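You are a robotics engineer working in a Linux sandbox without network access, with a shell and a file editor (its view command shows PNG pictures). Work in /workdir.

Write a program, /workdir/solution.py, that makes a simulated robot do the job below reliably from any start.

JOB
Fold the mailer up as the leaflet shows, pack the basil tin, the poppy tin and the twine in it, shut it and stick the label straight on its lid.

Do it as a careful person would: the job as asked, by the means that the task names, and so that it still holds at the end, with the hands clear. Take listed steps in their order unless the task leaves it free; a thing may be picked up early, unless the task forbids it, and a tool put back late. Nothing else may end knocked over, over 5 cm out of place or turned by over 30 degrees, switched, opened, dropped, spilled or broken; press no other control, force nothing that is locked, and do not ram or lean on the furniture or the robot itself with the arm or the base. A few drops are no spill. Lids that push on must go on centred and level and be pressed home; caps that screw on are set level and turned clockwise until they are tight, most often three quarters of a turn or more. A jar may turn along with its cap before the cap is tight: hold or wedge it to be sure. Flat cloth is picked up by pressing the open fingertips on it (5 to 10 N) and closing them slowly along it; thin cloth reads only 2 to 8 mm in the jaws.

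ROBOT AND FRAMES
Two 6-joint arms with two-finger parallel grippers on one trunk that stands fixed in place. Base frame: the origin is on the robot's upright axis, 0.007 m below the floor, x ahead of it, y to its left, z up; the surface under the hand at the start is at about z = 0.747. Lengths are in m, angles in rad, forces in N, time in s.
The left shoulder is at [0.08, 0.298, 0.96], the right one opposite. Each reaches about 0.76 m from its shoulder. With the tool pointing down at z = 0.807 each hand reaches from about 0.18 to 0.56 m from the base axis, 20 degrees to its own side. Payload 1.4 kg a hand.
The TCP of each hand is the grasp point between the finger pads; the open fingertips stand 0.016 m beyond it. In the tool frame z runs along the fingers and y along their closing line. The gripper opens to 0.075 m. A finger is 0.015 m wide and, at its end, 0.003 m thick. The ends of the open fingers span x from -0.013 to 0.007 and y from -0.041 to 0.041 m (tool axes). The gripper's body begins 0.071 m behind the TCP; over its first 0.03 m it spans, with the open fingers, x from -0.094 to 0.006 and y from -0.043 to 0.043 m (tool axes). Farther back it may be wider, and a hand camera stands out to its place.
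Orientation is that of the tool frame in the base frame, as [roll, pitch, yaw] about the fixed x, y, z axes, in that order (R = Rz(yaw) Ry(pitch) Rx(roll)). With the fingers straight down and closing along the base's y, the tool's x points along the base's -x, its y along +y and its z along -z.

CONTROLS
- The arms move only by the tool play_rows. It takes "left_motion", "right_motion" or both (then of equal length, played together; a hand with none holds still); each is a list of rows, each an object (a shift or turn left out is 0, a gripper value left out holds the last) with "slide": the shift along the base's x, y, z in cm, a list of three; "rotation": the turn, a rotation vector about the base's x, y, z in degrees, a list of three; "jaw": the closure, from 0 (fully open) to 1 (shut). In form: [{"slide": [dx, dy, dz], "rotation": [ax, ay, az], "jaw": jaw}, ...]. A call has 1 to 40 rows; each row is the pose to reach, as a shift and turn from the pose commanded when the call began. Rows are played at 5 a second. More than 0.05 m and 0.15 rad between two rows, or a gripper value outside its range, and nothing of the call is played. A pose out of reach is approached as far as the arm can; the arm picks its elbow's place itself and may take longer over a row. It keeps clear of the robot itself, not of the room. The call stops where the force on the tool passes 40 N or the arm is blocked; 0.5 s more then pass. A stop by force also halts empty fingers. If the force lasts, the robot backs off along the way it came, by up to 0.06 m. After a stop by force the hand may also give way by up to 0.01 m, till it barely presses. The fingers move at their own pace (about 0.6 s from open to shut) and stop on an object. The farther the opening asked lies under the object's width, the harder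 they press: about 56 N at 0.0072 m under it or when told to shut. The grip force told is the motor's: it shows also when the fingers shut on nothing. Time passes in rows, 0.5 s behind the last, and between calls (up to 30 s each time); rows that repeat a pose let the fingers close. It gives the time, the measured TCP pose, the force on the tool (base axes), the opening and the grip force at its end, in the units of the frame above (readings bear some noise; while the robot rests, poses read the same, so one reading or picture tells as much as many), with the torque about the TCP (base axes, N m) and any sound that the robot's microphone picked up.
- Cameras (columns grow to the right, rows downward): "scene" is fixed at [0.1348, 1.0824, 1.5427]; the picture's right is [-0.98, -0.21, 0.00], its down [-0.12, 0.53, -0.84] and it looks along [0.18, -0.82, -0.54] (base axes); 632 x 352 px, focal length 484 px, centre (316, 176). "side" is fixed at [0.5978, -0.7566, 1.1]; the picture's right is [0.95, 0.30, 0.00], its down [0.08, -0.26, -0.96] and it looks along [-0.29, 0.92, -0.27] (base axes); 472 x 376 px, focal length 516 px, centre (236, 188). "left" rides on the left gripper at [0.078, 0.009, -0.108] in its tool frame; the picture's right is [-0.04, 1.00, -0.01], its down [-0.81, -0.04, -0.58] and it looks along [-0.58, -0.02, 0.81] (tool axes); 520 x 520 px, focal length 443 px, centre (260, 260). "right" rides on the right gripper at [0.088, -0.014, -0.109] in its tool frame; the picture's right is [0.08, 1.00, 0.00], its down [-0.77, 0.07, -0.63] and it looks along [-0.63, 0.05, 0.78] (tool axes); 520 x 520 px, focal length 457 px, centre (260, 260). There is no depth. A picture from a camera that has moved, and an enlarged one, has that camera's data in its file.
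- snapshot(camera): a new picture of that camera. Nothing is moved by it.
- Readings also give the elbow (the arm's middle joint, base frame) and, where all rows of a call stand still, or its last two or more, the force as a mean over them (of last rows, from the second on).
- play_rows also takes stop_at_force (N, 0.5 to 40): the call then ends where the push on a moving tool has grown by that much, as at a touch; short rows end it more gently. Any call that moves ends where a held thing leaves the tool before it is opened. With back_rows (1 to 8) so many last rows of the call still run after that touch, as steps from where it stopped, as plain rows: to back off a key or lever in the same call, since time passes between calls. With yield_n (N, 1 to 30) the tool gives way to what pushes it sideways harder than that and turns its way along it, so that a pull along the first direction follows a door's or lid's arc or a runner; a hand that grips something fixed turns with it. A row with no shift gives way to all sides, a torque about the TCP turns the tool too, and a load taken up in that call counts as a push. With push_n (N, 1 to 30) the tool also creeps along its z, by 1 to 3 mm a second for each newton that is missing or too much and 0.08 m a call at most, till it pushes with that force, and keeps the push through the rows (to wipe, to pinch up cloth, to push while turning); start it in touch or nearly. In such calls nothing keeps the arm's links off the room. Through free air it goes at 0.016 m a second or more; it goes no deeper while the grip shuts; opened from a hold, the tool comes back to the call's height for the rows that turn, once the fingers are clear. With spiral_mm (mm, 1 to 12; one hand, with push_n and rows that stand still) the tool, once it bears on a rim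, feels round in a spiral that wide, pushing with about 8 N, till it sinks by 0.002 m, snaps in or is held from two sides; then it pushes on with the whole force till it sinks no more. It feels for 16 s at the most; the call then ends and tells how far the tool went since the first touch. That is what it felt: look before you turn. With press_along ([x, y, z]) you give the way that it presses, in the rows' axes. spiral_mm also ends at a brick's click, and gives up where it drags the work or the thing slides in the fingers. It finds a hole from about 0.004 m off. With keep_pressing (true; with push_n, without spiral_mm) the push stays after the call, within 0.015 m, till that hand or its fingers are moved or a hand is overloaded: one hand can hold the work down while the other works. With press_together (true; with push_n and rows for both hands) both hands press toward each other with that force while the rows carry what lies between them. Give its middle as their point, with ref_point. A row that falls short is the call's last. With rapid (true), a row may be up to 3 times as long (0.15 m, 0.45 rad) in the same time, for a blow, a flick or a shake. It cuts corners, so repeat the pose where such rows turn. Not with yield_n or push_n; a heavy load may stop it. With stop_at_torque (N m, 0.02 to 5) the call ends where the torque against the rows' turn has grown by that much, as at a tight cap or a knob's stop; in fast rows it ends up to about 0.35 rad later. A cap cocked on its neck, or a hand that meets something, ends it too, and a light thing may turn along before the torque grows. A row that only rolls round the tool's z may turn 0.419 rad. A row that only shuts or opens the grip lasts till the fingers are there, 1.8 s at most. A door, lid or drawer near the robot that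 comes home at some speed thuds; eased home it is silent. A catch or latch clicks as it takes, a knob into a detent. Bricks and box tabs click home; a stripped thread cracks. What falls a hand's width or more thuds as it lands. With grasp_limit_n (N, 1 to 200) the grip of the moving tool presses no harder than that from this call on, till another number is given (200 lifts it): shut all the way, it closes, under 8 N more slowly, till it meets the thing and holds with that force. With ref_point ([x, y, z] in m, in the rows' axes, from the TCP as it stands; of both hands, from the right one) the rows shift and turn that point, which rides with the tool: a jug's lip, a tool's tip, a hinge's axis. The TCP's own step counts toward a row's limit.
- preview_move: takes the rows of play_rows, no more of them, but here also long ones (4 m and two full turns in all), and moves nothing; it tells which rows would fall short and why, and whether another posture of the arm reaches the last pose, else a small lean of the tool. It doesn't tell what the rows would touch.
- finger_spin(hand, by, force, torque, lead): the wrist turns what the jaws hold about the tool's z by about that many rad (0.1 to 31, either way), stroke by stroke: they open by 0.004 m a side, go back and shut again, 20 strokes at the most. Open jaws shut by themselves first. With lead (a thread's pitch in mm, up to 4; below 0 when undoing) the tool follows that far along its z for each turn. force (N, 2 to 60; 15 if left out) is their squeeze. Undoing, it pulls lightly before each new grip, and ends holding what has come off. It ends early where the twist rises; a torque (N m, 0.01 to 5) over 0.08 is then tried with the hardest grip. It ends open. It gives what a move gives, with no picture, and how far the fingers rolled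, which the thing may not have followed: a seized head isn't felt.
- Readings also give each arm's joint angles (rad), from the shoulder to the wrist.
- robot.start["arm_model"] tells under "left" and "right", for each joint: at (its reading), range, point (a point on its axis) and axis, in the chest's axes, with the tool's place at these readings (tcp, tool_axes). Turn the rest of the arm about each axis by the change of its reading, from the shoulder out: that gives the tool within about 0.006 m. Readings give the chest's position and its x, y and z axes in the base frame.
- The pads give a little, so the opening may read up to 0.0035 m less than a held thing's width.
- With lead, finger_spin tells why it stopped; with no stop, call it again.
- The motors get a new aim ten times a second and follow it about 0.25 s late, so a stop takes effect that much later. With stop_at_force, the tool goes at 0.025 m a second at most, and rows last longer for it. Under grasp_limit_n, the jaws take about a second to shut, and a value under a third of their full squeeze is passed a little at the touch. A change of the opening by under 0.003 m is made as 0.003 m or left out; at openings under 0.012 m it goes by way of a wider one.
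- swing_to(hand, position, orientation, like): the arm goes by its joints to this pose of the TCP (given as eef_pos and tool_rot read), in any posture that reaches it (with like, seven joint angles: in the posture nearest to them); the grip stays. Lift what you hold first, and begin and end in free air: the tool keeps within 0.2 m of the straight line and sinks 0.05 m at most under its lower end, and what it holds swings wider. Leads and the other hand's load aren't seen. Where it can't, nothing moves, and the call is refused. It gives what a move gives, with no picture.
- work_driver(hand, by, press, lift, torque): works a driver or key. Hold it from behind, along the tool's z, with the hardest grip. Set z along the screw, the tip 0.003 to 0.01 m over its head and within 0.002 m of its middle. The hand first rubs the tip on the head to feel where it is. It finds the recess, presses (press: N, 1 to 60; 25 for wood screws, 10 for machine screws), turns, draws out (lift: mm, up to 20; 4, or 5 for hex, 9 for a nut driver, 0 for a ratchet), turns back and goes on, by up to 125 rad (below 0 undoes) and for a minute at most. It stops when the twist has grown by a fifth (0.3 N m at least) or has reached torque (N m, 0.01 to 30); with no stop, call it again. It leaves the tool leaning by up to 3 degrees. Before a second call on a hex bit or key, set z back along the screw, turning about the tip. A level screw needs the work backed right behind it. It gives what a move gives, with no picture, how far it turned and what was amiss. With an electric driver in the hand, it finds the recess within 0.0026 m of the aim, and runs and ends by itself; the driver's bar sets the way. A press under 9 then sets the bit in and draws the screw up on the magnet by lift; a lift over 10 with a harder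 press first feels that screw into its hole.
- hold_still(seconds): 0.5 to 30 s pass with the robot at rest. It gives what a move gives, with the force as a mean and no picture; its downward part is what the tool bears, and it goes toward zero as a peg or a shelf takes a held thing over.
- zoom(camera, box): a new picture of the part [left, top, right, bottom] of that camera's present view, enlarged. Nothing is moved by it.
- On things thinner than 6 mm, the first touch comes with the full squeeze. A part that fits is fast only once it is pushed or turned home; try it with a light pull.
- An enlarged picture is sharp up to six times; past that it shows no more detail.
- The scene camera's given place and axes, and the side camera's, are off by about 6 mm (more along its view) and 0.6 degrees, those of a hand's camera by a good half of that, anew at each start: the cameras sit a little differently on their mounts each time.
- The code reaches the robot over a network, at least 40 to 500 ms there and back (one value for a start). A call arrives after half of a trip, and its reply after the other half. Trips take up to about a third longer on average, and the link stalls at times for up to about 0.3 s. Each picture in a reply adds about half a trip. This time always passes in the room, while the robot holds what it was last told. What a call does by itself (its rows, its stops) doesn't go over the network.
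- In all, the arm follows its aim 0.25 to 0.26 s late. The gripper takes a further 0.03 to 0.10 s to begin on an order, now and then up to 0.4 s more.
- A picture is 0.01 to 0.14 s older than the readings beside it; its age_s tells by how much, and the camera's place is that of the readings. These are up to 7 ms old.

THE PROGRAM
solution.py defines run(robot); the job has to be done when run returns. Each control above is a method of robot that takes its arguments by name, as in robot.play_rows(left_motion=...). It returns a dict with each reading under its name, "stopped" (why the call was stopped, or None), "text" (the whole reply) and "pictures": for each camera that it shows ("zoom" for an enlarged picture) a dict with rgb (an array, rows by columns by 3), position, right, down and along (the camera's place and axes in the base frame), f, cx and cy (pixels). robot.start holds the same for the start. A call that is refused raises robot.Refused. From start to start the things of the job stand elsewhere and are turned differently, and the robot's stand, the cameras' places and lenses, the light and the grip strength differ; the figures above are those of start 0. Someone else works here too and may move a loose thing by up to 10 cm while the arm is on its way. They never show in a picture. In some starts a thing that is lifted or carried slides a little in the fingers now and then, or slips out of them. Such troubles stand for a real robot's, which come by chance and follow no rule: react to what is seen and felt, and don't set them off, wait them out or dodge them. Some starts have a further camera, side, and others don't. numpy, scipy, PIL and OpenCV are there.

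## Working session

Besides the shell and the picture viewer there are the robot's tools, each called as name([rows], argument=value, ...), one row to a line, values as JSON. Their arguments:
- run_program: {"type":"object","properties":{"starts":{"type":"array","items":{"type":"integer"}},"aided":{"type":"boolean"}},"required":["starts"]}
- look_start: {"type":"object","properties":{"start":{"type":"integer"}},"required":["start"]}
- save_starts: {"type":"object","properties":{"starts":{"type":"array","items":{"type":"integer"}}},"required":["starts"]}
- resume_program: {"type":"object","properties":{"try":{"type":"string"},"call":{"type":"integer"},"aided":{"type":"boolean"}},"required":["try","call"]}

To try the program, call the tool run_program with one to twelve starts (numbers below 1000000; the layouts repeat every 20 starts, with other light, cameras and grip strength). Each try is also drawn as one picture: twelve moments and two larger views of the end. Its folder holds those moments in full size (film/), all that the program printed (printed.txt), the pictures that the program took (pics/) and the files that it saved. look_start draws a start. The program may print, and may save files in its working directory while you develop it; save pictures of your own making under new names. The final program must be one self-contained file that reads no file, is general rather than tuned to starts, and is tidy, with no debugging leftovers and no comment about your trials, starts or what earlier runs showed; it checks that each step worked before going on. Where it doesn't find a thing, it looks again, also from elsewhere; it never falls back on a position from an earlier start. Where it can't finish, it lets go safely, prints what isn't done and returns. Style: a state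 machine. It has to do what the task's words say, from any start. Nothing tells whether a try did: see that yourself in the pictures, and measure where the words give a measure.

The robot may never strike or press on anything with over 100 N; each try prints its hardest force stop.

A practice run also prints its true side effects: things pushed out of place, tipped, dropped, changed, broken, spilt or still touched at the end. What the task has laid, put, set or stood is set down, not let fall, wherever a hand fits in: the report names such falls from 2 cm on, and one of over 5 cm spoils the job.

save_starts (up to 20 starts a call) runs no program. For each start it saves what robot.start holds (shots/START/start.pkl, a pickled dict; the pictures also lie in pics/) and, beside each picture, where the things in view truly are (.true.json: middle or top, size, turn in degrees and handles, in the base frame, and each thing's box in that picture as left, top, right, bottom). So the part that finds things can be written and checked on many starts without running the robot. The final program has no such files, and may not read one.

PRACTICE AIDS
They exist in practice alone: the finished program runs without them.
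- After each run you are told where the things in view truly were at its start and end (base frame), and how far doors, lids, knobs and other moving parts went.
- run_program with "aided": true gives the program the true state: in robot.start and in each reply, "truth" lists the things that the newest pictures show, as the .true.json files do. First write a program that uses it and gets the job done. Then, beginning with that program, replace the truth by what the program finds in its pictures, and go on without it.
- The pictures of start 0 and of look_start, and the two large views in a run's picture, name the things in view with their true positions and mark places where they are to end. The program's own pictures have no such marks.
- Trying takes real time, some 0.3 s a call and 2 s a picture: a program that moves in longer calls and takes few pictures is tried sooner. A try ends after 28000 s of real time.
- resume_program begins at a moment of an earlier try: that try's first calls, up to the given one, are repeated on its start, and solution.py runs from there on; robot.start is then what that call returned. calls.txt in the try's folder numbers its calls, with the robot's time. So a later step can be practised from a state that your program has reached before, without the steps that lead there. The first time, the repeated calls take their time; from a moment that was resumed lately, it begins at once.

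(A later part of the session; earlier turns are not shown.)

```bash
cd /workdir && cat src/e_site.py src/f_job.py
```

```text
# ------------------------------------------------------------ hand placing

class Site:
    """Hand poses about a frame, written for the left hand and mirrored for the right one."""

    def __init__(self, frame, arm):
        self.frame, self.mirror = frame, vec(1, arm.sign, 1)

    def __call__(self, point, attitude, gap=0.0, finger=None):
        """Waypoint with the fingertips' middle at the point, or the tip of the finger that lies toward `finger`."""
        R = pointing(*(self.mirror * way for way in attitude))
        aside = 0 if finger is None else np.sign(R[:, 1] @ (self.mirror * finger)) * gap / 2
        return self.frame @ pose(self.mirror * point - aside * R[:, 1], R), gap

    def force(self, *newtons):
        return (self.frame[:3, :3] @ (self.mirror * newtons),)


def lean(ahead, inward, camera):
    """Attitude of fingers that point down, leaning by so many degrees ahead and toward the other arm."""
    return vec(np.tan(np.radians(ahead)), -np.tan(np.radians(inward)), -1), camera


def bulge(attitude, way, length):
    """How far the shut fingers stand out from their tips' middle in a direction, over so much of their length."""
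    outline = [(x, y * (1.6 + 0.18 * back), -back) for back in (0, length) for x in (6.5, -7 - back) for y in (1, -1)]
    return (np.array(outline) @ pointing(*attitude).T @ way).max()


def bearing(degrees):
    """Camera side that is turned outward from the robot's side by so much."""
    return rot(Z, -degrees) @ -X


def box_distance(points, low, high):
    beyond = np.maximum(np.subtract(low, points), np.subtract(points, high))
    return np.linalg.norm(np.maximum(beyond, 0), axis=-1) + np.minimum(beyond.max(-1), 0)


def feeder_distance(label, points):
    """Distance from the feeder, and from the end of the label that stands out over it."""
    local = apply(inv(label), points)
    return np.minimum(box_distance(local, (-20, -61, -99), (101, 61, 2)), box_distance(local, (-43, -31, -2), (0, 31, 2)))


def swung(panel, degrees, point):
    """Where a point of the flat blank gets to when its panel alone is folded."""
    return apply(hinge(*PANELS[panel][1:3], degrees), point)



class Workplace(Body):
    """What is known of the things on the table, and moves that keep clear of them."""

    def __init__(self, robot):
        super().__init__(robot)
        self.mailer, self.folds, self.feeder, self.goods = None, dict.fromkeys(PANELS, 0.0), None, {}

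    @property
    def table(self):
        return self.mailer[2, 3] - CARD / 2

    def other(self, arm):
        return self.left if arm is self.right else self.right

    def site(self, arm, offset=0 * Z):
        return Site(pose(offset) @ self.mailer @ pose(1.0 * Z), arm)

    def rest(self, arm):
        return pose((250, arm.sign * 430, 985), pointing((0.1, 0.1 * arm.sign, -1), (-1, -0.6 * arm.sign, 0))), OPEN

    def gauge(self, arm, ignore=None):
        """A function that tells how much room (mm) the arm has at given joint angles and gap."""
        card, idle = cKDTree(card_points(self.mailer, self.folds)), self.other(arm)
        others, sizes = idle.balls(idle.q, idle.gap)
        goods = [good for name, good in self.goods.items() if name != ignore]

        def room(q, gap):
            points, radii = arm.balls(q, gap)
            distances = [card.query(points, distance_upper_bound=90)[0] - CARD, points[:, 2] - self.table + 20 * (radii == 0),
                         box_distance(points, (-200, -440, 0), (156, 440, 843)), (cdist(points, others) - sizes).min(1) - 15]
            distances += [np.maximum(np.hypot(*(points - good.top).T[:2]) - good.radius, points[:, 2] - good.top[2])
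                          for good in goods]
            if self.feeder is not None and ignore != "feeder":
                distances.append(feeder_distance(self.feeder, points))
            return (np.array(distances) - radii).min()

        return room

    def ease(self, arm, waypoints, room):
        """The least room at these waypoints, with the joints' stops counted in; below zero they are out of the question."""
        joints = [(arm.joints_for(tip), gap) for tip, gap in waypoints]
        return min(-99 if q is None else min(100 * arm.chain.margin(q), room(q, gap)) for q, gap in joints)

    def travel(self, arm, waypoint, speed=200):
        """Takes a hand through free air, by the shortest of a few routes that keeps clear of everything."""
        (goal, gap), room = waypoint, self.gauge(arm)
        if arm.margin(goal) < -0.12:
            raise Trouble(f"the {arm.side} arm can't reach {goal[:3, 3].round()}")

        def detours(tip):
            ways = -70 * tip[:3, 2], 70 * Z, 150 * Z - 40 * X, vec(-20, 110 * arm.sign, 70)
            return [[]] + [[arm.joints_for(T)] for T in (pose(way) @ tip for way in ways) if arm.margin(T) > 0]

        ends = [arm.q if q is None else q for q in map(arm.joints_for, (arm.goal, goal))]
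        middles = [[], [arm.joints_for(self.rest(arm)[0])]]
        routes = [np.array(ends[:1] + sum(stops, []) + ends[1:]) for stops in product(detours(arm.goal), middles, detours(goal))]
        best = -np.inf, None
        for stops in sorted(routes, key=lambda route: np.abs(np.diff(route, axis=0)).sum()):
            joints = np.vstack([np.linspace(a, b, 2 + int(np.abs((b - a) * (2, 2, 1.5, 1, 1, 1)).max() / 0.11))[1:]
                                for a, b in zip(stops, stops[1:])])
            gaps, steps = np.linspace(arm.gap_aim, gap, len(joints) + 1)[1:], np.arange(len(joints))
            wanted = np.minimum(room(ends[0], arm.gap) + 2 * steps, room(ends[1], gap) + 2 * steps[::-1]).clip(max=20) - 2
            spare = min(room(q, g) - least for q, g, least in zip(joints, gaps, wanted))
            if spare > best[0] + 1:
                best = spare, [(arm.tip_at(q, 0, arm.errors), g) for q, g in zip(joints[:-1], gaps)]
            if spare >= 0:
                break
        if best[0] < -14:
            raise Trouble(f"the {arm.side} hand has no free way to {goal[:3, 3].round()}")
        self.move({arm: best[1] + [waypoint]}, speed)

    def view(self, arm, point, distance, turned=0):
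        """Takes a picture of a point from above, with the camera's bearing as near to the given one as there is room."""
        room, options = self.gauge(arm), []
        toward = unit((arm.chain.base - point) * (1, 1, 0))
        for slant, side in product((10, 22, 35, 48), (0, 45, -45, 90, -90)):
            up = Z * np.cos(np.radians(slant)) + toward * np.sin(np.radians(slant))
            R = pointing(-up, rot(Z, -arm.sign * side) @ toward) @ rot(Y, 24)
            waypoint = pose(point + distance * up - R @ (85, 0, -124), R), OPEN
            options.append((min(15, self.ease(arm, [waypoint], room)) - slant / 10 - abs(side - turned) / 45, waypoint))
        self.travel(arm, max(options, key=lambda option: option[0])[1])
        return self.look(arm)

# --------------------------------------------------------------------- job

class Setup(Body):
    def rest_pose(self, arm):
        return pose((230, arm.sign * 430, 1000), pointing(-Z, (-1, -0.6 * arm.sign, 0)))

    def find_mailer(self):
        self.move({arm: [(self.rest_pose(arm), OPEN)] for arm in self.arms}, 200)
        self.mailer, score = find_blank(self.overview(), 742.0)
        picture = self.overview(apply(self.mailer, 1.15 * BLANK_RIM[0]))
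        picture.card_green = self.card_green["scene"] = card_green_at(picture, self.mailer)
        camera, _, (points, pixels, normals), share = sight_blank(picture, inv(self.mailer) @ picture.pose, 30, 0.03)

        def level(v):
            return self.mailer @ pose(v[:3], rotvec(v[3] * Z))

        def misfit(v):
            return np.sum((picture.project(apply(level(v), points), picture.told @ nudge(v[4:])) - pixels) * normals, 1)

        spread = np.r_[50, 50, 15, 0.2, [4] * 3, [0.007] * 3]
        v, _ = gauss_newton(misfit, np.zeros(10), spread, 3, 100)
        v, _ = gauss_newton(misfit, v, spread, 3)
        print('scene',score,share,len(points),v,np.median(abs(misfit(v))))
        self.mailer, self.scene_error = level(v), nudge(v[4:])

    def calibrate(self):
        # tip position in the mailer frame, the lean of the fingers (ahead, inward), the camera's bearing, gap
        views = [((30, 80, 170), 10, 0, 0, OPEN), ((40, 90, 120), 0, 0, 0, 0), ((30, 130, 80), 0, 45, -70, 0),
                 ((60, 130, 70), 10, 35, 40, OPEN), ((0, 120, 70), 0, 0, 60, 0), ((-40, 110, 60), 0, 0, -90, 0),
                 ((-40, 40, 70), 25, 20, -40, 0), ((130, 100, 80), 35, 10, -20, 0), ((150, 90, 90), 0, 15, -120, 0),
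                 ((40, 110, 80), -25, 35, -120, 0)]
        for arm in self.arms:
            s = arm.sign
            for (x, y, z), ahead, inward, bearing, gap in views:
                fingers = (np.tan(np.radians(ahead)), -s * np.tan(np.radians(inward)), -1)
                tip = self.mailer @ pose((x, s * y, z), pointing(fingers, rot(Z, s * bearing) @ -X))
                if min(arm.margin(blend(arm.goal, tip, t)) for t in (0.25, 0.5, 0.75, 1)) < 0.03:
                    print('skip', end=' ')
                    continue
                self.move({arm: [(tip, gap), gap, gap, gap]}, 200)
                picture = self.look(arm)
                if not arm.sights:
                    picture.card_green = self.card_green[arm.side] = card_green_at(picture, self.mailer)
                if len(arm.fingers) < 4:
                    arm.fingers.append(finger_edges(picture, arm.mount @ nudge(arm.errors[arm.MOUNT]), gap))
                sight = sight_blank(picture, inv(self.mailer) @ picture.pose)
                before = arm.tip
                if sight and sight[3] > 0.5:
                    points, pixels, normals = sight[2]
                    arm.add_sight((apply(self.mailer, points), pixels, normals), self.mailer @ sight[0])
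                    arm.calibrate()
                print(sight and (((self.mailer @ sight[0] @ inv(arm.mount @ nudge(arm.errors[arm.MOUNT])) - arm.tip)[:3, 3] ** 2).sum() ** .5).round(1), end=' ')
            self.move({arm: [self.rest_pose(arm)]}, 200)
```

```bash
cd /workdir && cat src/g_fold.py
```

```text
# ----------------------------------------------------------------- folding

# Torque (N mm) at which each kind of crease yields.
CREASE = {"front": 215, "back": 215, "lid": 195, "flap": 185, "ear": 22, "outer": 110, "top": 105, "inner": 105, "wing": 95}
SIDEWAYS = lean(0, 35, Y)
WING_FORK = {"left": lean(0, 62, -Y), "right": lean(0, 55, Y)}


def sprung(degrees):
    """The angle to which a crease springs back."""
    return 0.58 * max(0, degrees - 12)


def at_angle(value, degrees):
    return value(degrees) if callable(value) else value


def ramp(angles, values):
    return lambda degrees: np.interp(degrees, angles, values)


def turning(*keys):
    """Attitude that goes through keys of (fold angle, lean ahead, lean inward, camera bearing)."""
    angles, *columns = zip(*keys)

    def attitude(degrees):
        ahead, inward, side = (np.interp(degrees, angles, column) for column in columns)
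        return lean(ahead, inward, bearing(side))

    return attitude


class Folding(Setup):
    def site(self, arm, offset=0 * Z):
        return Site(pose(offset) @ self.mailer @ pose(1.0 * Z), arm)

    def other(self, arm):
        return self.left if arm is self.right else self.right

    def seen_from(self, arm):
        """The folds as they are for this arm's site, in which its own side is the left one."""
        swap = {"left": arm.side, "right": self.other(arm).side}
        return {name: self.folds[" ".join(swap.get(word, word) for word in name.split())] for name in PANELS}

    def spot(self, arm, panel, point, **folds):
        return apply(panel_poses({**self.seen_from(arm), **folds})[panel], point)

    def work(self, arm, path, speed=30, **options):
        """Moves one hand while the other, if it holds the mailer down, pushes back as hard."""
        holder, paths, push = self.other(arm), {arm: path}, arm.push
        if holder.push[2] < -5:
            paths[holder] = []
            for waypoint in path:
                push = next((part for part in waypoint if np.ndim(part) == 1), push)
                paths[holder].append(vec(*(-0.7 * push[:2]), holder.push[2]))
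        self.move(paths, speed, **options)

    def hold(self, arm, point, attitude, gap=0, press=22):
        site = self.site(arm)
        self.move({arm: [site(point + 15 * Z, attitude, gap)]}, 150)
        self.move({arm: [site(point + 3 * Z, attitude, gap), -press * Z]}, 50)

    def release(self, arm, lift=20):
        self.move({arm: [0 * Z, arm.goal @ pose(lift * Z / arm.goal[2, 2])]}, 100)

    def sweep(self, arm, crease, point, angles, attitude, gap=0, finger=None, along=0, panel=None, most=5, offset=0 * Z,
              overlap=0):
        """Carries a fingertip round a crease, pushing as hard as the crease needs, and harder where it falls short."""
        site, folds, name = self.site(arm, offset), self.seen_from(arm), crease.replace("left", arm.side)
        _, pivot, axis, _ = PANELS[crease]
        rest, extra = self.rests.get(name, min(folds[crease], sprung(folds[crease]) if arm.push.any() else 180)), 0.0
        for first, last in zip(angles, angles[1:]):
            path, self.planned = [], []
            for degrees in np.linspace(first, last, 2 + int(abs(last - first) / 12))[1:]:
                poses = panel_poses({**folds, crease: degrees})
                tip = apply(poses[panel or crease], at_angle(point, degrees))
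                turn = poses[crease][:3, :3] @ axis
                way = np.cross(turn, tip - apply(poses[crease], pivot))
                load = np.interp(degrees, (rest, max(rest, 0) / 0.58 + 12), (0, 1))
                if crease in ("front", "back"):
                    load *= np.interp(degrees, (131, 140), (1, 1.5))
                push = CREASE[crease.split()[-1]] * load / np.linalg.norm(way) + extra * min(1, 3 * load)
                force = push * unit(way) + at_angle(along, degrees) * np.cross(turn, unit(way)) * (last > first)
                if overlap:
                    tip = tip - unit(way) * bulge(at_angle(attitude, degrees), unit(way), overlap)
                path.append(site(tip, at_angle(attitude, degrees), at_angle(gap, degrees), finger) + site.force(*force))
                self.planned.append({**self.folds, name: max(rest, degrees)})
            self.work(arm, path)
            self.folds[name], rest = max(rest, last), max(rest, sprung(last))
            way = site.force(*unit(way))[0]
            short = arm.short() @ way
            extra = np.clip(extra + short / (way @ arm.give() @ way), -1, most)
            self.trace('%s %d f%.1f short %.0f' % (abbr(name), last, push, short))

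    rests = {}

    def drag(self, goal):
        def at(mailer, arm, height):
            return Site(mailer, arm)((0, 188, height), SIDEWAYS, OPEN)

        self.move({arm: [at(self.mailer, arm, 90), at(self.mailer, arm, 15)] for arm in self.arms}, 150)
        self.move({arm: [at(self.mailer, arm, 2), -3 * Z] for arm in self.arms}, 40)
        self.planned = None
        start, self.mailer = self.mailer, goal
        self.move({arm: [at(goal, arm, 2) + (3 * unit((at(goal, arm, 2)[0] - arm.goal)[:3, 3] + 1e-6) - 3 * Z,), -3 * Z]
                   for arm in self.arms}, 40)
        self.move({arm: [0 * Z, at(goal, arm, 90)] for arm in self.arms}, 100)
        self.survey()

    def raise_front(self, arm):
        attitude, y, depth = lean(15, 10, Y), 32, 11
        self.move({arm: [self.site(arm)((-116, y, 5), attitude, 30, -X)]}, 60)

        def point(degrees):
            slant = np.radians(min(90, degrees + 15))
            return -108.7 + depth * np.sin(slant), y, -1.5 - depth * np.cos(slant)

        self.sweep(arm, "front", point, (14, 15, 40, 70, 100, 125, 140, 152, 70), attitude, 30, -X,
                   along=ramp((25, 60, 130, 160), (5, 1.5, 1.5, 0)))
        self.move({arm: [self.site(arm)((-80, y, 80), attitude, 30, -X)]}, 100)

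    def pry(self, arm, crease, edge, attitude, gap, push, angles, panel=None):
        """Lifts a flat panel off the table by pushing the outer finger against its cut edge."""
        out = np.cross(Z, PANELS[crease][2])
        site = self.site(arm)
        self.move({arm: [site(edge + 6 * out + 18 * Z, attitude(0), gap, out)]}, 150)
        self.move({arm: [site(edge + 5 * out, attitude(0), gap, out), -2 * Z]}, 30)
        offset = -arm.short() * Z
        site = self.site(arm, offset)
        self.work(arm, [site(edge, attitude(0), gap, out) + site.force(*(-push * out - 2 * Z)), site.force(*(-push * out))])
        across = site.force(*out)[0]
        self.sweep(arm, crease, edge, angles, attitude, gap, out, push, panel, 1, offset - across * (across @ arm.short()))

    def raise_back(self, arm):
        def fork(degrees):
            return lean(0, 66, rot(Y, -np.clip(degrees - 5, 0, 85)) @ -X)

        holder, lower, gap = self.other(arm), X - Z, ramp((0, 60), (70, 30))
        self.hold(holder, (130, 50, 0), lean(0, 30, Y), OPEN, 14)
        self.pry(arm, "left wing", vec(168, 139.3, 0), lambda a: lean(14, 12 - 0.5 * a, -X), 30, 6, (0, 15, 38))
        self.work(arm, [(0 * Z,), self.site(arm)((168, 146, 30), lean(14, 0, -X), 30, Y)], 60)
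        self.release(holder, 30)
        self.hold(holder, (-5, 25, 0), lean(0, 30, Y), 40, 20)
        site = self.site(arm)
        self.move({arm: [site((155, 160, z), fork(0), 70, lower) for z in (35, 15)]}, 120)
        self.move({arm: [site((155, 150, 0), fork(0), 70, lower), -1.5 * Z]}, 30)
        self.trace('landed')
        self.work(arm, [site((155, 72, 0), fork(0), 70, lower) + site.force(0, -3, -1.5)], 40)
        self.trace('under')
        self.sweep(arm, "back", (155, 72, -11), (8, 25, 50, 78, 35), fork, gap, lower, most=2)
        hook = lean(0, 62, -X)
        self.move({arm: [site(swung("back", 35, (155, 160, -11)), fork(35), gap(35), lower)]
                   + [site(swung("back", 27, (145, y, -10)), hook) for y in (160, 76)]}, 100)
        self.trace('hooked')
        self.release(holder)
        self.hold(holder, (0, 188, 0), lean(0, 40, Y), OPEN, 22)
        self.sweep(arm, "back", (145, 76, -8), (30, 60, 90, 115, 132, 142, 143, 75), hook,
                   along=ramp((30, 60, 130, 160), (0, 1, 1, 0)), most=3)
        self.move({arm: [site(swung("back", 72, (145, 170, -8)), hook)]}, 80)
        self.release(holder, 80)

    def fold_ears(self, arm):
        self.hold(self.other(arm), (-2, 40, 0), lean(0, 32, Y), 24, 16)
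        site, angles = self.site(arm), (-10, 60, 110, 150, 151, 70)
        attitude = turning((-15, 35, 42, 10), (45, 42, 45, 25), (90, 35, 32, 70), (155, 30, 22, 80))
        start = self.spot(arm, "left back ear", (80, 138, -30))
        self.move({arm: [site(start + vec(0, 50, 35), attitude(-15)), site(start, attitude(-15))]}, 120)
        self.sweep(arm, "left back ear", (76, 136, -1.5), angles, attitude, overlap=20, most=2)
        self.move({arm: [site((20, 170, 60), attitude(80))]}, 120)
        attitude = turning((-15, 0, 40, 115), (60, 0, 42, 100), (155, 5, 32, 85))
        start = self.spot(arm, "left front ear", (-80, 140, -20))
        self.move({arm: [site(start + vec(10, 35, 35), attitude(-15)), site(start, attitude(-15))]}, 120)
        self.sweep(arm, "left front ear", (-76, 139, -1.5), angles, attitude, overlap=20, most=2)
        self.move({arm: [site((-20, 170, 60), attitude(80))]}, 120)

    def right_front(self, arm):
        site, attitude = self.site(arm), lean(20, 42, Y)
        self.move({arm: [site((-60, 130, 90), attitude), site((-100, 90, 80), attitude), site((-88, 78, 36), attitude)]}, 120)
        self.sweep(arm, "front", (-92, 78, -1.5), (60, 101, 102, 70), attitude, overlap=15, most=2)
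        self.move({arm: [site((-95, 95, 90), attitude)]}, 120)

    def take_lid(self, arm):
        site, attitude, holder = self.site(arm), lean(0, 32, Y), self.other(arm)
        self.release(holder, 70)
        self.move({holder: [self.site(holder)((0, 188, 70), SIDEWAYS, OPEN)]}, 150)
        self.hold(holder, (0, 188, 0), SIDEWAYS, OPEN, 14)
        start = self.spot(arm, "flap", (245, 55, -16))
        self.move({arm: [site((-20, 130, 230), attitude, 50), site(start + 45 * Z, attitude, 50, X), site(start, attitude, 50, X)]}, 150)
        self.sweep(arm, "back", (245, 55, -1.5), (self.folds["back"], 90), attitude, ramp((70, 90), (50, 16)), X, panel="flap", most=1)
        self.move({arm: [0 * Z, site((54, 48, 149), attitude, 16)]}, 60)
        self.move({arm: [0.0] * 4 + [-4 * Z]}, grasp_limit_n=40)
        self.trace('lid')

    def lid_grip(self, arm, degrees, lift=0):
        turn = rot(Y, 90 - degrees)
        return self.site(arm)(swung("back", degrees, (203, 48, 0)) + lift * Z, [turn @ way for way in lean(0, 32, Y)])

    def roll_side(self, arm, leaning):
        site, holder = self.site(arm), self.other(arm)
        attitude = turning((10, 20, 48, 0), (60, 30, 42, 0), (90, 34, 30, 0))
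        self.move({arm: [site((-5, 235, 80), attitude(0)), site((0, 250, 30), attitude(0))]}, 120)
        self.move({arm: [site((0, 240, 4), attitude(0)), site((0, 192, 4), attitude(0))],
                   holder: [self.lid_grip(holder, 88, 72) + (0 * Z,), 0.0]}, 60)
        self.trace('lifted')
        self.move({arm: [site((0, 192, 22), attitude(0)) + site.force(0, 0, 1), 0.0, 0.0],
                   holder: [self.lid_grip(holder, 88), -6 * Z, self.lid_grip(holder, leaning)]}, 50)
        self.folds["back"] = leaning
        self.trace('lowered')
        self.sweep(arm, "left outer", (0, 192, -1.5), (14, 40, 65, 92), attitude, ramp((35, 85), (0, 54)), -Y, 0, "left inner", 2)
        self.folds[arm.side + " outer"] = 90
        point = (-4, 206, -1.5)
        self.sweep(arm, "left top", point, (0, 60), turning((0, 34, 30, 0), (80, 34, 5, 0)), 54, -Y, panel="left inner", most=2)
        self.move({holder: [self.lid_grip(holder, 89)]}, 40)
        self.folds["back"] = 89
        self.trace('upright')
        self.sweep(arm, "left top", point, (60, 90), turning((0, 34, 30, 0), (80, 34, 5, 0)), 54, -Y, panel="left inner", most=2)
        self.sweep(arm, "left inner", point, (0, 30, 60), turning((0, 34, 5, 0), (40, 34, 0, 0)),
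                   lambda a: 12 + 43 * np.cos(np.radians(a)), -Y, most=2)

    def click_side(self, arm):
        site, attitude, upright = self.site(arm), lean(34, 0, -X), lean(10, 15, Y)
        self.heard = ""
        self.move({arm: [site((0, 89, 9), attitude, 32) + (-5 * Z,), 0 * Z]}, 30, grasp_limit_n=200)
        self.trace('low')
        self.move({arm: [site((0, 100, 10), attitude, 9.7), 9.7, 9.7]}, 30)
        self.trace('pinched %.1f' % arm.gap)
        self.move({arm: [site((0, 100, 5), attitude, 9.7) + (-6 * Z,)]}, 30)
        self.trace('pinched %.1f' % arm.gap)
        self.move({arm: [30.0, 0 * Z, site((-20, 100, 85), attitude, 30), site((-10, 110, 85), upright, 40)]}, 80)
        for y in (95, 91, 99):
            self.move({arm: [site((0, y, 68), upright, 40)]}, 80)
            self.settle(arm)
            self.move({arm: [site((0, y, 60), upright, 40), -20 * Z, 40.0, 40.0, 0 * Z, site((0, y, 70), upright, 40)]}, 60)
            self.trace('pressed')
            if self.heard.count("click") >= 2:
                break
        self.move({arm: [site((-20, 150, 100), upright, 40)]}, 120)

    def grip_lid(self, arm):
        degrees = self.folds["back"]
        self.move({arm: [self.site(arm)((-20, 150, 230), lean(0, 32, Y), 50)]
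                   + [self.lid_grip(arm, degrees, lift) + (50.0,) for lift in (90, 0)]}, 150)
        self.settle(arm, tolerance=2)
        self.move({arm: [0.0] * 3 + [-4 * Z]}, grasp_limit_n=40)

    def leave_lid(self, arm):
        self.move({arm: [self.lid_grip(arm, 86), 0 * Z, 50.0, self.lid_grip(arm, 86, 90) + (50.0,),
                         self.site(arm)((-20, 170, 230), lean(0, 32, Y), 50)]}, 120)

    def fold_wing(self, arm):
        site, attitude = self.site(arm), WING_FORK[arm.side]
        start = self.spot(arm, "left wing", (164, 127, -16))
        self.move({arm: [site((20, 200, 170), attitude), site(start + vec(0, 45, 20), attitude), site(start, attitude)]}, 150)
        self.sweep(arm, "left wing", (164, 126, -3), (-10, 45, 90, 135), attitude,
                   lambda a: max(0, 38 * np.sin(np.radians(a)) + a / 11), -X, most=2)
        self.work(arm, [site((50, 62, 110), attitude, 11) + (0 * Z,), 11.0])
        self.folds[arm.side + " wing"] = 165
        self.trace('pinched %.1f' % arm.gap)

    def leave_wing(self, arm):
        site, attitude = self.site(arm), WING_FORK[arm.side]
        self.folds[arm.side + " wing"] = 92
        self.move({arm: [site((40, 72, 110), attitude, 44) + (0 * Z,), site((38, 105, 112), attitude, 50)]}, 40)
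        self.move({arm: [site((30, 170, 140), attitude, 50)]}, 120)

    def fold_flap(self, arm):
        site = self.site(arm)

        def attitude(degrees):
            return [rot(Y, np.interp(degrees, (0, 100), (-5, 22))) @ way for way in lean(0, 40, Y)]

        start = self.spot(arm, "flap", (252, 25, -16))
        self.move({arm: [site(start + 35 * Z, attitude(0)), site(start, attitude(0))]}, 100)
        self.sweep(arm, "flap", (251, 25, -3), (-15, 18, 32, 48, 65, 85, 105), attitude, ramp((0, 60, 105), (0, 45, 52)), -X,
                   along=ramp((40, 90), (-1, 1)), most=4, offset=site.force(-7, 0, 0)[0])

    def straddle(self, arm, lid, flap, wider=0):
        """Waypoint with one fingertip on the flap and the other on the lid."""
        turn = rot(Y, 22 - lid)
        front = self.spot(arm, "flap", (248, 25, -3), lid=lid, flap=flap)
        gap = (self.spot(arm, "lid", (213, 25, -3), lid=lid) - front) @ rot(Y, -lid) @ X / np.cos(np.radians(22))
        attitude = [rot(Y, np.interp(lid, (0, 63, 70, 78), (22, -41, -43, -8))) @ way for way in lean(0, 40, Y)]
        return self.site(arm)(front + gap * turn @ X, attitude, gap + wider, X)

    def shut_lid(self, arm):
        site = self.site(arm)

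        def step(lid, flap=118):
            along = np.interp(lid, (20, 62), (4.4, 2.5))
            across = (np.interp(lid, (0, 12), (0, CREASE["lid"])) - 25 - 17 * along) / 80
            return self.straddle(arm, lid, flap) + site.force(*rot(Y, -lid) @ (-across, 0, -along))

        self.move({arm: [step(4, 106), step(10, 112)]}, 30)
        for lid in (20, 40, 55, 70):
            self.folds.update(lid=lid, flap=118)
            self.move({arm: [step(lid - 7), step(lid)]}, 30)
            self.trace('lid %d %s' % (lid, arm.short().round()))
        for lid, press, wider in (73, 3.5, 0), (78, 4.5, 0), (86, 6, 20), (90, 10, 20), (90, 20, 20):
            self.move({arm: [self.straddle(arm, lid, 118, wider) + (-press * Z,)] * 2}, 50)
            self.trace('lid %d %s' % (lid, arm.short().round()))
        self.release(arm, 40)


class Job(Folding):
    pass
```

```bash
cd /workdir && cat exp/dev.py; for f in e1 e2 e3 e4 e5 e6; do echo "#### $f"; cat old/v2/exp/$f.py; done
```

```text
import pickle, os, time
np.set_printoptions(precision=1,suppress=True,linewidth=200)
class Spy:
    """development wrapper: counts calls, keeps truth, saves states"""
    def __init__(s,robot): s.r=robot; s.start=robot.start; s.Refused=robot.Refused; s.n=0; s.truth=None; s.t=0
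    def __getattr__(s,name):
        def f(**k):
            r=getattr(s.r,name)(**k); s.n+=1; s.t=r.get('time',s.t)
            if r.get('truth'): s.truth=r['truth']
            if name in('zoom','snapshot'):
                if 'heard' in r['text']: print('  [%d]'%s.n,r['text'])
            else:
                extra=[l for l in r['text'].split('\n') if not l.startswith(('time','left_','right_','chest','left joints','right joints'))]
                if extra: print('  [%d]'%s.n,extra)
            return r
        return f
def save(job,tag):
    r=job.robot; job.robot=None
    pickle.dump((job.__dict__,r.n),open(f'state_{tag}.pkl','wb')); job.robot=r; print('SAVED',tag,'call',r.n,'t',r.t)
def restore(robot,path):
    d,n=pickle.load(open(path,'rb')); job=Job.__new__(Job); job.__dict__.update(d); job.robot=robot; robot.n=n; return job
import sys
for _c in (Arm,Chain,Picture)+((Mailer,) if 'Mailer' in globals() else ()):
    _c.__module__='__main__'; setattr(sys.modules['__main__'],_c.__name__,_c)
def truth(job,tag=''):
    T=job.robot.truth or []; o=''
    for t in T:
        if t['name']=='mailer': o+=f"M{np.array(t['centre'])*1000} {t['yaw']+90:.0f} tilt {t['tilt']} | "
    o+=' '.join(sorted(''.join(w[0] for w in t['name'].split()[1:]).upper()+'=%.0f'%t['now'] for t in T if 'now' in t))
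    print(tag,'[%d]'%job.robot.n,o)
def shot(job,tag='',box=(130,230,130),cam=None):
    M=job.mailer if isinstance(job.mailer,np.ndarray) else job.mailer.pose
    if cam is not None: job.look(cam)
    else: job.overview(apply(M,[(x*box[0],y*box[1],z*box[2]) for x in(-1,1) for y in(-1,1) for z in(0,1)]))
    truth(job,tag)
def peek(job,cam,P,w):
    if not hasattr(job,'_pk'): job._pk={}
    if cam in('left','right'):
        a=getattr(job,cam); p=job._pk[cam]=job._pk.get(cam) or job.look(a); p.pose=a.tip@a.mount@nudge(a.errors[a.MOUNT])
    if cam not in job._pk: job._pk[cam]=Picture(job.robot.snapshot(camera=cam)['pictures'][cam])
    M=job.mailer if isinstance(job.mailer,np.ndarray) else job.mailer.pose
    p=job._pk[cam]; P=apply(M,P); u=p.project(P); h=w*p.f/np.linalg.norm(P-p.pose[:3,3])/2
    job.robot.zoom(camera=cam,box=[int(v) for v in (*np.clip(u-h,0,p.size-10),*np.clip(u+h,10,p.size))])
def reflat(job):
    p=job.overview(apply(job.mailer,1.1*BLANK_RIM[0])); o=card_outline(p); v=np.zeros(3)
    lv=lambda v: job.mailer@pose((v[0],v[1],0),rotvec(v[2]*Z))
    for reach in (30,15,8,4):
        P,uv,n=match_blank(p,o,inv(lv(v))@p.pose,reach)
        v,_=gauss_newton(lambda v:np.sum((p.project(apply(lv(v),P))-uv)*n,1)/(reach/4),v,vec(20,20,.2),2,0.5)
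    job.mailer=lv(v)
def angle(job,name):
    for t in job.robot.truth or []:
        if t['name']=='mailer '+name: return t['now']
    return None
tn=lambda a:np.tan(np.radians(a))
TN={'front wall':'front','back wall':'back','lid':'lid','tuck flap':'flap'}
for _s in('left','right'): TN.update({_s+' front ear':_s+' front ear',_s+' back ear':_s+' back ear',_s+' outer wall':_s+' outer',_s+' wall top':_s+' top',_s+' inner wall':_s+' inner',_s+' lid wing':_s+' wing'})
CEN={'floor':(0,0,0),'front':(-81.3,0,0),'back':(81.7,0,0),'lid':(161.5,0,0)}
for _n,_s in(('left',1),('right',-1)):
    for _k,_v in{'front ear':(-80.2,123.5),'back ear':(80.1,123.5),'inner':(0,192.2),'outer':(0,131),'top':(0,161.9),'wing':(162.2,112.1)}.items(): CEN[f'{_n} {_k}']=(_v[0],_s*_v[1],0)
def true_state(T):
    folds={TN[t['name'][7:]]:t['now'] for t in T if t['name'][7:] in TN}; C={TN[t['name'][7:]]:t['centre'] for t in T if t['name'][7:] in TN}
    m=[t for t in T if t['name']=='mailer']
    if not m: return None,folds
    C['floor']=m[0]['centre']; P=panel_poses(folds)
    def known(n): return n=='floor' or (n in folds and known(PANELS[n][0]))
    N=[n for n in C if known(n) and n in CEN]
    A=np.array([apply(P[n],CEN[n]) for n in N]); B=1000*np.array([C[n] for n in N]); yaw=np.radians(m[0]['yaw']+90)
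    if len(N)>2:
        a=(A-A.mean(0))[:,:2]@[1,1j]; b=(B-B.mean(0))[:,:2]@[1,1j]; yaw=np.clip(np.angle((b*a.conj()).sum()),yaw-.009,yaw+.009)
    R=rotvec(yaw*Z); return pose(B.mean(0)-R@A.mean(0),R),folds
def tie(job):
    job.overview(); job.tie=job.mailer@inv(true_state(job.robot.truth)[0]); job.folds={}
def see(job,tag,cam='scene',P=(0,0,50),w=420):
    peek(job,cam,P,w)
    M,f=true_state(job.robot.truth); old=job.mailer
    if M is not None: job.mailer=job.tie@M
    d=inv(old)@job.mailer; shown=job.__dict__.setdefault('shown',dict(job.folds)); ch={k:v for k,v in f.items() if abs(v-shown.get(k,0))>1.5}; shown.update(ch); job.folds.update(f)
    tilt=[t['tilt'] for t in job.robot.truth if t['name']=='mailer']
    print(tag,'[%d]'%job.robot.n,'d',d[:3,3].round(),'%.1f'%np.degrees(rot_log(d[:3,:3])[2]),'tilt%s'%tilt if tilt!=[0] else '',' '.join(''.join(w[0] for w in k.split()).upper()+('l' if k=='flap' else '')+'=%.0f'%v for k,v in ch.items()),'|',*[f"{a.side[0]}{(inv(job.mailer)@a.tip)[:3,3].round().astype(int)}F{(job.mailer[:3,:3].T@a.force).round().astype(int)}" for a in job.arms if (inv(job.mailer)@a.tip)[2,3]<215])
def balls(arm,q,gap):
    T,P,A=arm.chain.frames(q); E=arm.base_error(arm.errors); h=hand_shape(gap)
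    fore=apply(E,np.r_[np.linspace(P[3],P[2],7),[P[4]-45*A[4],P[4]-74*A[4],P[3]+10*A[3],P[3]-10*A[3]]])
    return np.r_[apply(arm.tip_at(q,0,arm.errors),h[:,:3]),fore],np.r_[h[:,3],42,[36]*6,[38,38,40,40]]
def part(k): return 'finger' if k<152 else 'body' if k<172 else 'wrist' if k<175 else 'boom' if k<178 else 'cam' if k==178 else 'motor' if k in(186,187) else 'fore'
def sdf(p,gap):
    x,y,b=p[:,0],np.abs(p[:,1]),-p[:,2]
    def box(*d): d=np.array(d); return np.linalg.norm(np.maximum(d,0),axis=0)+np.minimum(d.max(0),0)
    reach=np.interp(b,(0,22,42,57),(7,29,55,94)); th=np.interp(b,(0,27,69),(1.6,6.5,23.7))
    return {'f':box(np.maximum(x-6.5,(-reach-x)*np.where(b<57,.65,1)),np.maximum(gap/2-y,y-gap/2-th),np.maximum(-b,b-80)),
      'body':box(np.maximum(x-6,-94-x),y-43,np.maximum(80-b,b-104)),'wrist':box(np.hypot(x+44,y)-35,np.maximum(100-b,b-220)),
      'boom':box(np.maximum(-10-x,x-60),np.hypot(y,b-124)-8),'cam':np.sqrt((x-85)**2+y**2+(b-124)**2)-25}
SURF={}
for _n,_p in PANELS.items():
    _o=np.array(_p[3]); _g=np.stack(np.meshgrid(np.arange(_o[:,0].min(),_o[:,0].max(),4),np.arange(_o[:,1].min(),_o[:,1].max(),4),0.),-1).reshape(-1,3)
    SURF[_n]=np.r_[_g[within(_p[3],_g)],rim(_p[3],3)[0]]
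def abbr(k): return ''.join(w[0] for w in k.split()).upper()+('l' if k=='flap' else 'loor' if k=='floor' else '')
def clearance(M,folds,tip,gap,skip=14,arm=None):
    out={}; q=arm and arm.joints_for(tip)
    if q is not None: B,r=balls(arm,q,gap); B,r=apply(inv(tip),B[179:]),r[179:]
    for n,T in panel_poses(folds).items():
        p=apply(inv(tip)@M@T,SURF[n]); p=p[-p[:,2]>skip]
        if len(p):
            k,d=min({**sdf(p,gap),**({} if q is None else {'motor':(np.linalg.norm(p[:,None]-B,axis=2)-r).min(1)})}.items(),key=lambda kv:kv[1].min()); out[n]=(d.min()-1.5,k+('%d'%-p[d.argmin(),2] if k=='f' else ''))
    return out
class Dry:
    """kinematic stand-in for the robot"""
    def __init__(s,job): s.job=job; s.n=0; s.t=0; s.truth=None; s.note=''
    def move(s,paths,*a,**k):
        job=s.job; worst={}; f0=dict(job.folds); seq=getattr(job,'planned',None) or [f0]*99; job.planned=None
        for arm,path in paths.items():
            T0,g0,fa=arm.goal,arm.gap_aim,f0
            for w,fb in zip(path,seq):
                e=[g0,0,T0]
                for p in w if isinstance(w,tuple) else [w]: e[np.ndim(p)]=p
                for t in np.linspace(0,1,2+int(apart(T0,e[2])[0]/12+apart(T0,e[2])[1]*8))[1:]:
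                    f={n:fa.get(n,0)+t*(fb.get(n,0)-fa.get(n,0)) for n in PANELS}
                    for n,v in clearance(job.mailer,f,blend(T0,e[2],t),g0+t*(e[0]-g0),arm=arm).items():
                        key=arm.side[0]+':'+abbr(n); worst[key]=min(worst.get(key,(99,'-')),v)
                T0,g0,fa=e[2],e[0],fb
        s.note=' '.join(f'{k}={d:.0f}({p})' for k,(d,p) in worst.items() if d<(6 if p[0]=='f' else 10))
        Body.move(job,paths,*a,**k)
    def play(s,aims,**k):
        job=s.job; worst=dict(joint=9,hands=999,slab=999,table=999)
        for step in zip(*aims.values()):
            for arm,(q,gap) in zip(aims,step):
                arm.q=q; arm.gap_aim=arm.gap=gap; arm.slack=0*q; m=np.minimum(q-arm.chain.low,arm.chain.high-q)
                if m.min()<worst['joint']: worst['joint']=m.min(); jn=m.argmin()
            (a,ra),(b,rb)=[balls(arm,arm.q,arm.gap) for arm in job.arms]
            d=np.linalg.norm(a[:,None]-b,axis=2)-ra[:,None]-rb
            if d.min()<worst['hands']: worst['hands']=d.min(); pair='-'.join(part(k) for k in np.unravel_index(d.argmin(),d.shape))
            p,r=np.r_[a,b],np.r_[ra,rb]
            worst['slab']=min(worst['slab'],(np.maximum(p[:,0]-160,p[:,2]-845)-r).min()); worst['table']=min(worst['table'],(p[:,2]-r)[r>0].min()-job.mailer[2,3])
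            s.t+=.2
        s.t+=.7; s.n+=1; w=' '.join(f"{k}={v:.{2 if k=='joint' else 0}f}"+(' '+pair if k=='hands' else f'#{jn}' if k=='joint' else '') for k,v in worst.items() if v<dict(joint=.15,hands=30,slab=15,table=-60 if any(a.push.any() for a in job.arms) else 8)[k])
        if w or s.note:
            import traceback; fr=[f for f in traceback.extract_stack() if f.name not in('move','play','<module>','steps','<lambda>')]
            print('  ',s.n,''.join(a.side[0] for a in aims),'/'.join(f.name for f in fr[-2:]),w,s.note); s.note=''
def dry(job):
    global see,save
    job.planned=None; job.robot=Dry(job); job.play=job.robot.play; job.move=job.robot.move; job.settle=lambda *a,**k:None
    for a in job.arms: a.lead=(lambda a: lambda q,w,p:q+a.bend(q)@p)(a); a.short=lambda: 0*Z
    see=lambda job,tag,*a,**k: None; save=lambda *a:None
    return job
DRY=False
VIEW=['side',(0,0,60),440]
Job.survey=lambda s,*a,**k: see(s,'survey',*VIEW)
def trace(s,tag):
    M,f=s.mailer,dict(s.folds); see(s,tag,*VIEW); s.mailer,s.folds=M,f
Job.trace=trace
def run(robot):
    job=restore(Spy(robot),STATE)
    if not hasattr(job,'tie'): tie(job)
    job.folds={n:job.folds.get(n,0) for n in PANELS}
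    try: steps(job)
    except (Trouble,robot.Refused) as e: print('TROUBLE',e); job.survey()
#### e1
STATE='/workdir/runs/036_start11/state_pried.pkl'
def steps(job):
    L,R=job.arms; VIEW[1:]=(-20,0,40),300
    job.release(L,12); job.hold(L,(24,45,0),lean(0,38,-X),press=23)
    job.raise_front(R); job.release(L,80); job.survey()
    job.drag(pose((335,0,job.mailer[2,3]))); save(job,'front')
#### e2
STATE='/workdir/runs/036_start11/state_pried.pkl'
def steps(job):
    L,R=job.arms; VIEW[1:]=(-40,-60,20),180
    job.release(L,12); job.hold(L,(24,45,0),lean(0,38,-X),press=23)
    att,y,depth=lean(15,10,Y),32,11
    job.move({R:[job.site(R)((-116,y,5),att,30,-X)]},60)
    def point(a):
        s=np.radians(min(90,a+15)); return -108.7+depth*np.sin(s),y,-1.5-depth*np.cos(s)
    al=ramp((25,60,130,160),(5,1.5,1.5,0))
    job.sweep(R,'front',point,(14,15,60,100,140),att,30,-X,along=al)
    job.note(job.robot.hold_still(seconds=20)); job.trace('dwell')
    job.rests={'front':75}; job.sweep(R,'front',point,(140,50),att,30,-X)
    job.rests={'front':60}; job.sweep(R,'front',point,(50,140,70,140,70,140,50),att,30,-X,along=al)
    job.sweep(R,'front',point,(50,150),att,30,-X,along=al); s=job.site(R)
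    for a,f in((160,10),(168,16),(172,22)):
        job.work(R,[s(swung('front',a,point(a)),att,30,-X)+s.force(*rot(Y,a)@(f*Z))]); job.trace(f)
    job.rests={'front':100}; job.sweep(R,'front',point,(160,55),att,30,-X)
    job.note(job.robot.hold_still(seconds=20)); job.trace('dwell')
#### e3
STATE='/workdir/runs/038_start11/state_front.pkl'
def steps(job):
    L,R=job.arms; VIEW[1:]=(40,0,70),440
    job.move({R:[job.site(R)((100,170,90),lean(10,15,vec(-1,.5,0)))],L:[job.site(L)((100,100,90),SIDEWAYS)]},150)
    job.raise_back(R); job.survey(); save(job,'back')
#### e4
STATE='/workdir/runs/041_start11/state_back.pkl'
def steps(job):
    L,R=job.arms; VIEW[1:]=(0,-90,50),260
    job.move({R:[job.site(R)((0,200,100),SIDEWAYS)],L:[job.site(L)((0,110,70),SIDEWAYS,30)]},150)
    job.fold_ears(R); job.survey(); save(job,'ears')
    VIEW[1:]=(0,-110,50),260
    job.roll_side(R); job.survey(); save(job,'side'); print(job.heard)
#### e5
STATE='/workdir/runs/043_start11/state_ears.pkl'
def steps(job):
    L,R=job.arms; VIEW[1:]=(0,-110,50),260
    job.roll_side(R); job.survey(); save(job,'side'); print(job.heard)
#### e6
STATE='/workdir/runs/043_start11/state_ears.pkl'
def steps(job):
    L,R=job.arms; VIEW[:]='scene',(0,-20,40),300; s=job.site(R); mv=lambda *p,v=40,**k: job.move({R:list(p)},v,**k)
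    job.release(L,70); job.drag(pose((378,0,job.mailer[2,3]))); job.move({L:[job.site(L)((0,100,80),SIDEWAYS,30)]},150); job.hold(L,(0,60,0),SIDEWAYS,30,16); s=job.site(R); save(job,'moved')
    A=lean(22,0,-X); T=lambda t: job.trace(t+' gap %.1f grip %.1f'%(R.gap,0 if DRY else job.reply['right_grip_force']))
    mv(s((-20,101,85),A,25),s((-20,101,75),A,25),v=120)
    for x0,x1,z in((20,8,28),(-12,-6,20),(0,0,14)):
        mv(s((x0,101,z),A,20),v=80); mv(0.,0.,0.,0.,grasp_limit_n=5); T('shut')
        mv(s((x1,100,1),A,0)+(-4*Z,),-12*Z); T('down')
        mv(0*Z,20.); T('open')
    B=lean(0,0,Y)
    mv(s((-20,101,75),A,25),s((-10,101,75),B,75),s((0,101,62),B,75),v=120,grasp_limit_n=200)
    mv(s((0,101,54),B,75),-5*Z); T('on'); mv(s((0,101,50),B,56),-14*Z,v=15); T('closed'); mv(0*Z,s((0,101,75),B,56)); T('off')
    mv(s((0,200,80),lean(5,10,bearing(40))),v=120)
    save(job,'touched'); VIEW[:]='side',(0,-110,50),260
    job.roll_side(R); job.survey(); save(job,'side'); print(job.heard)
```

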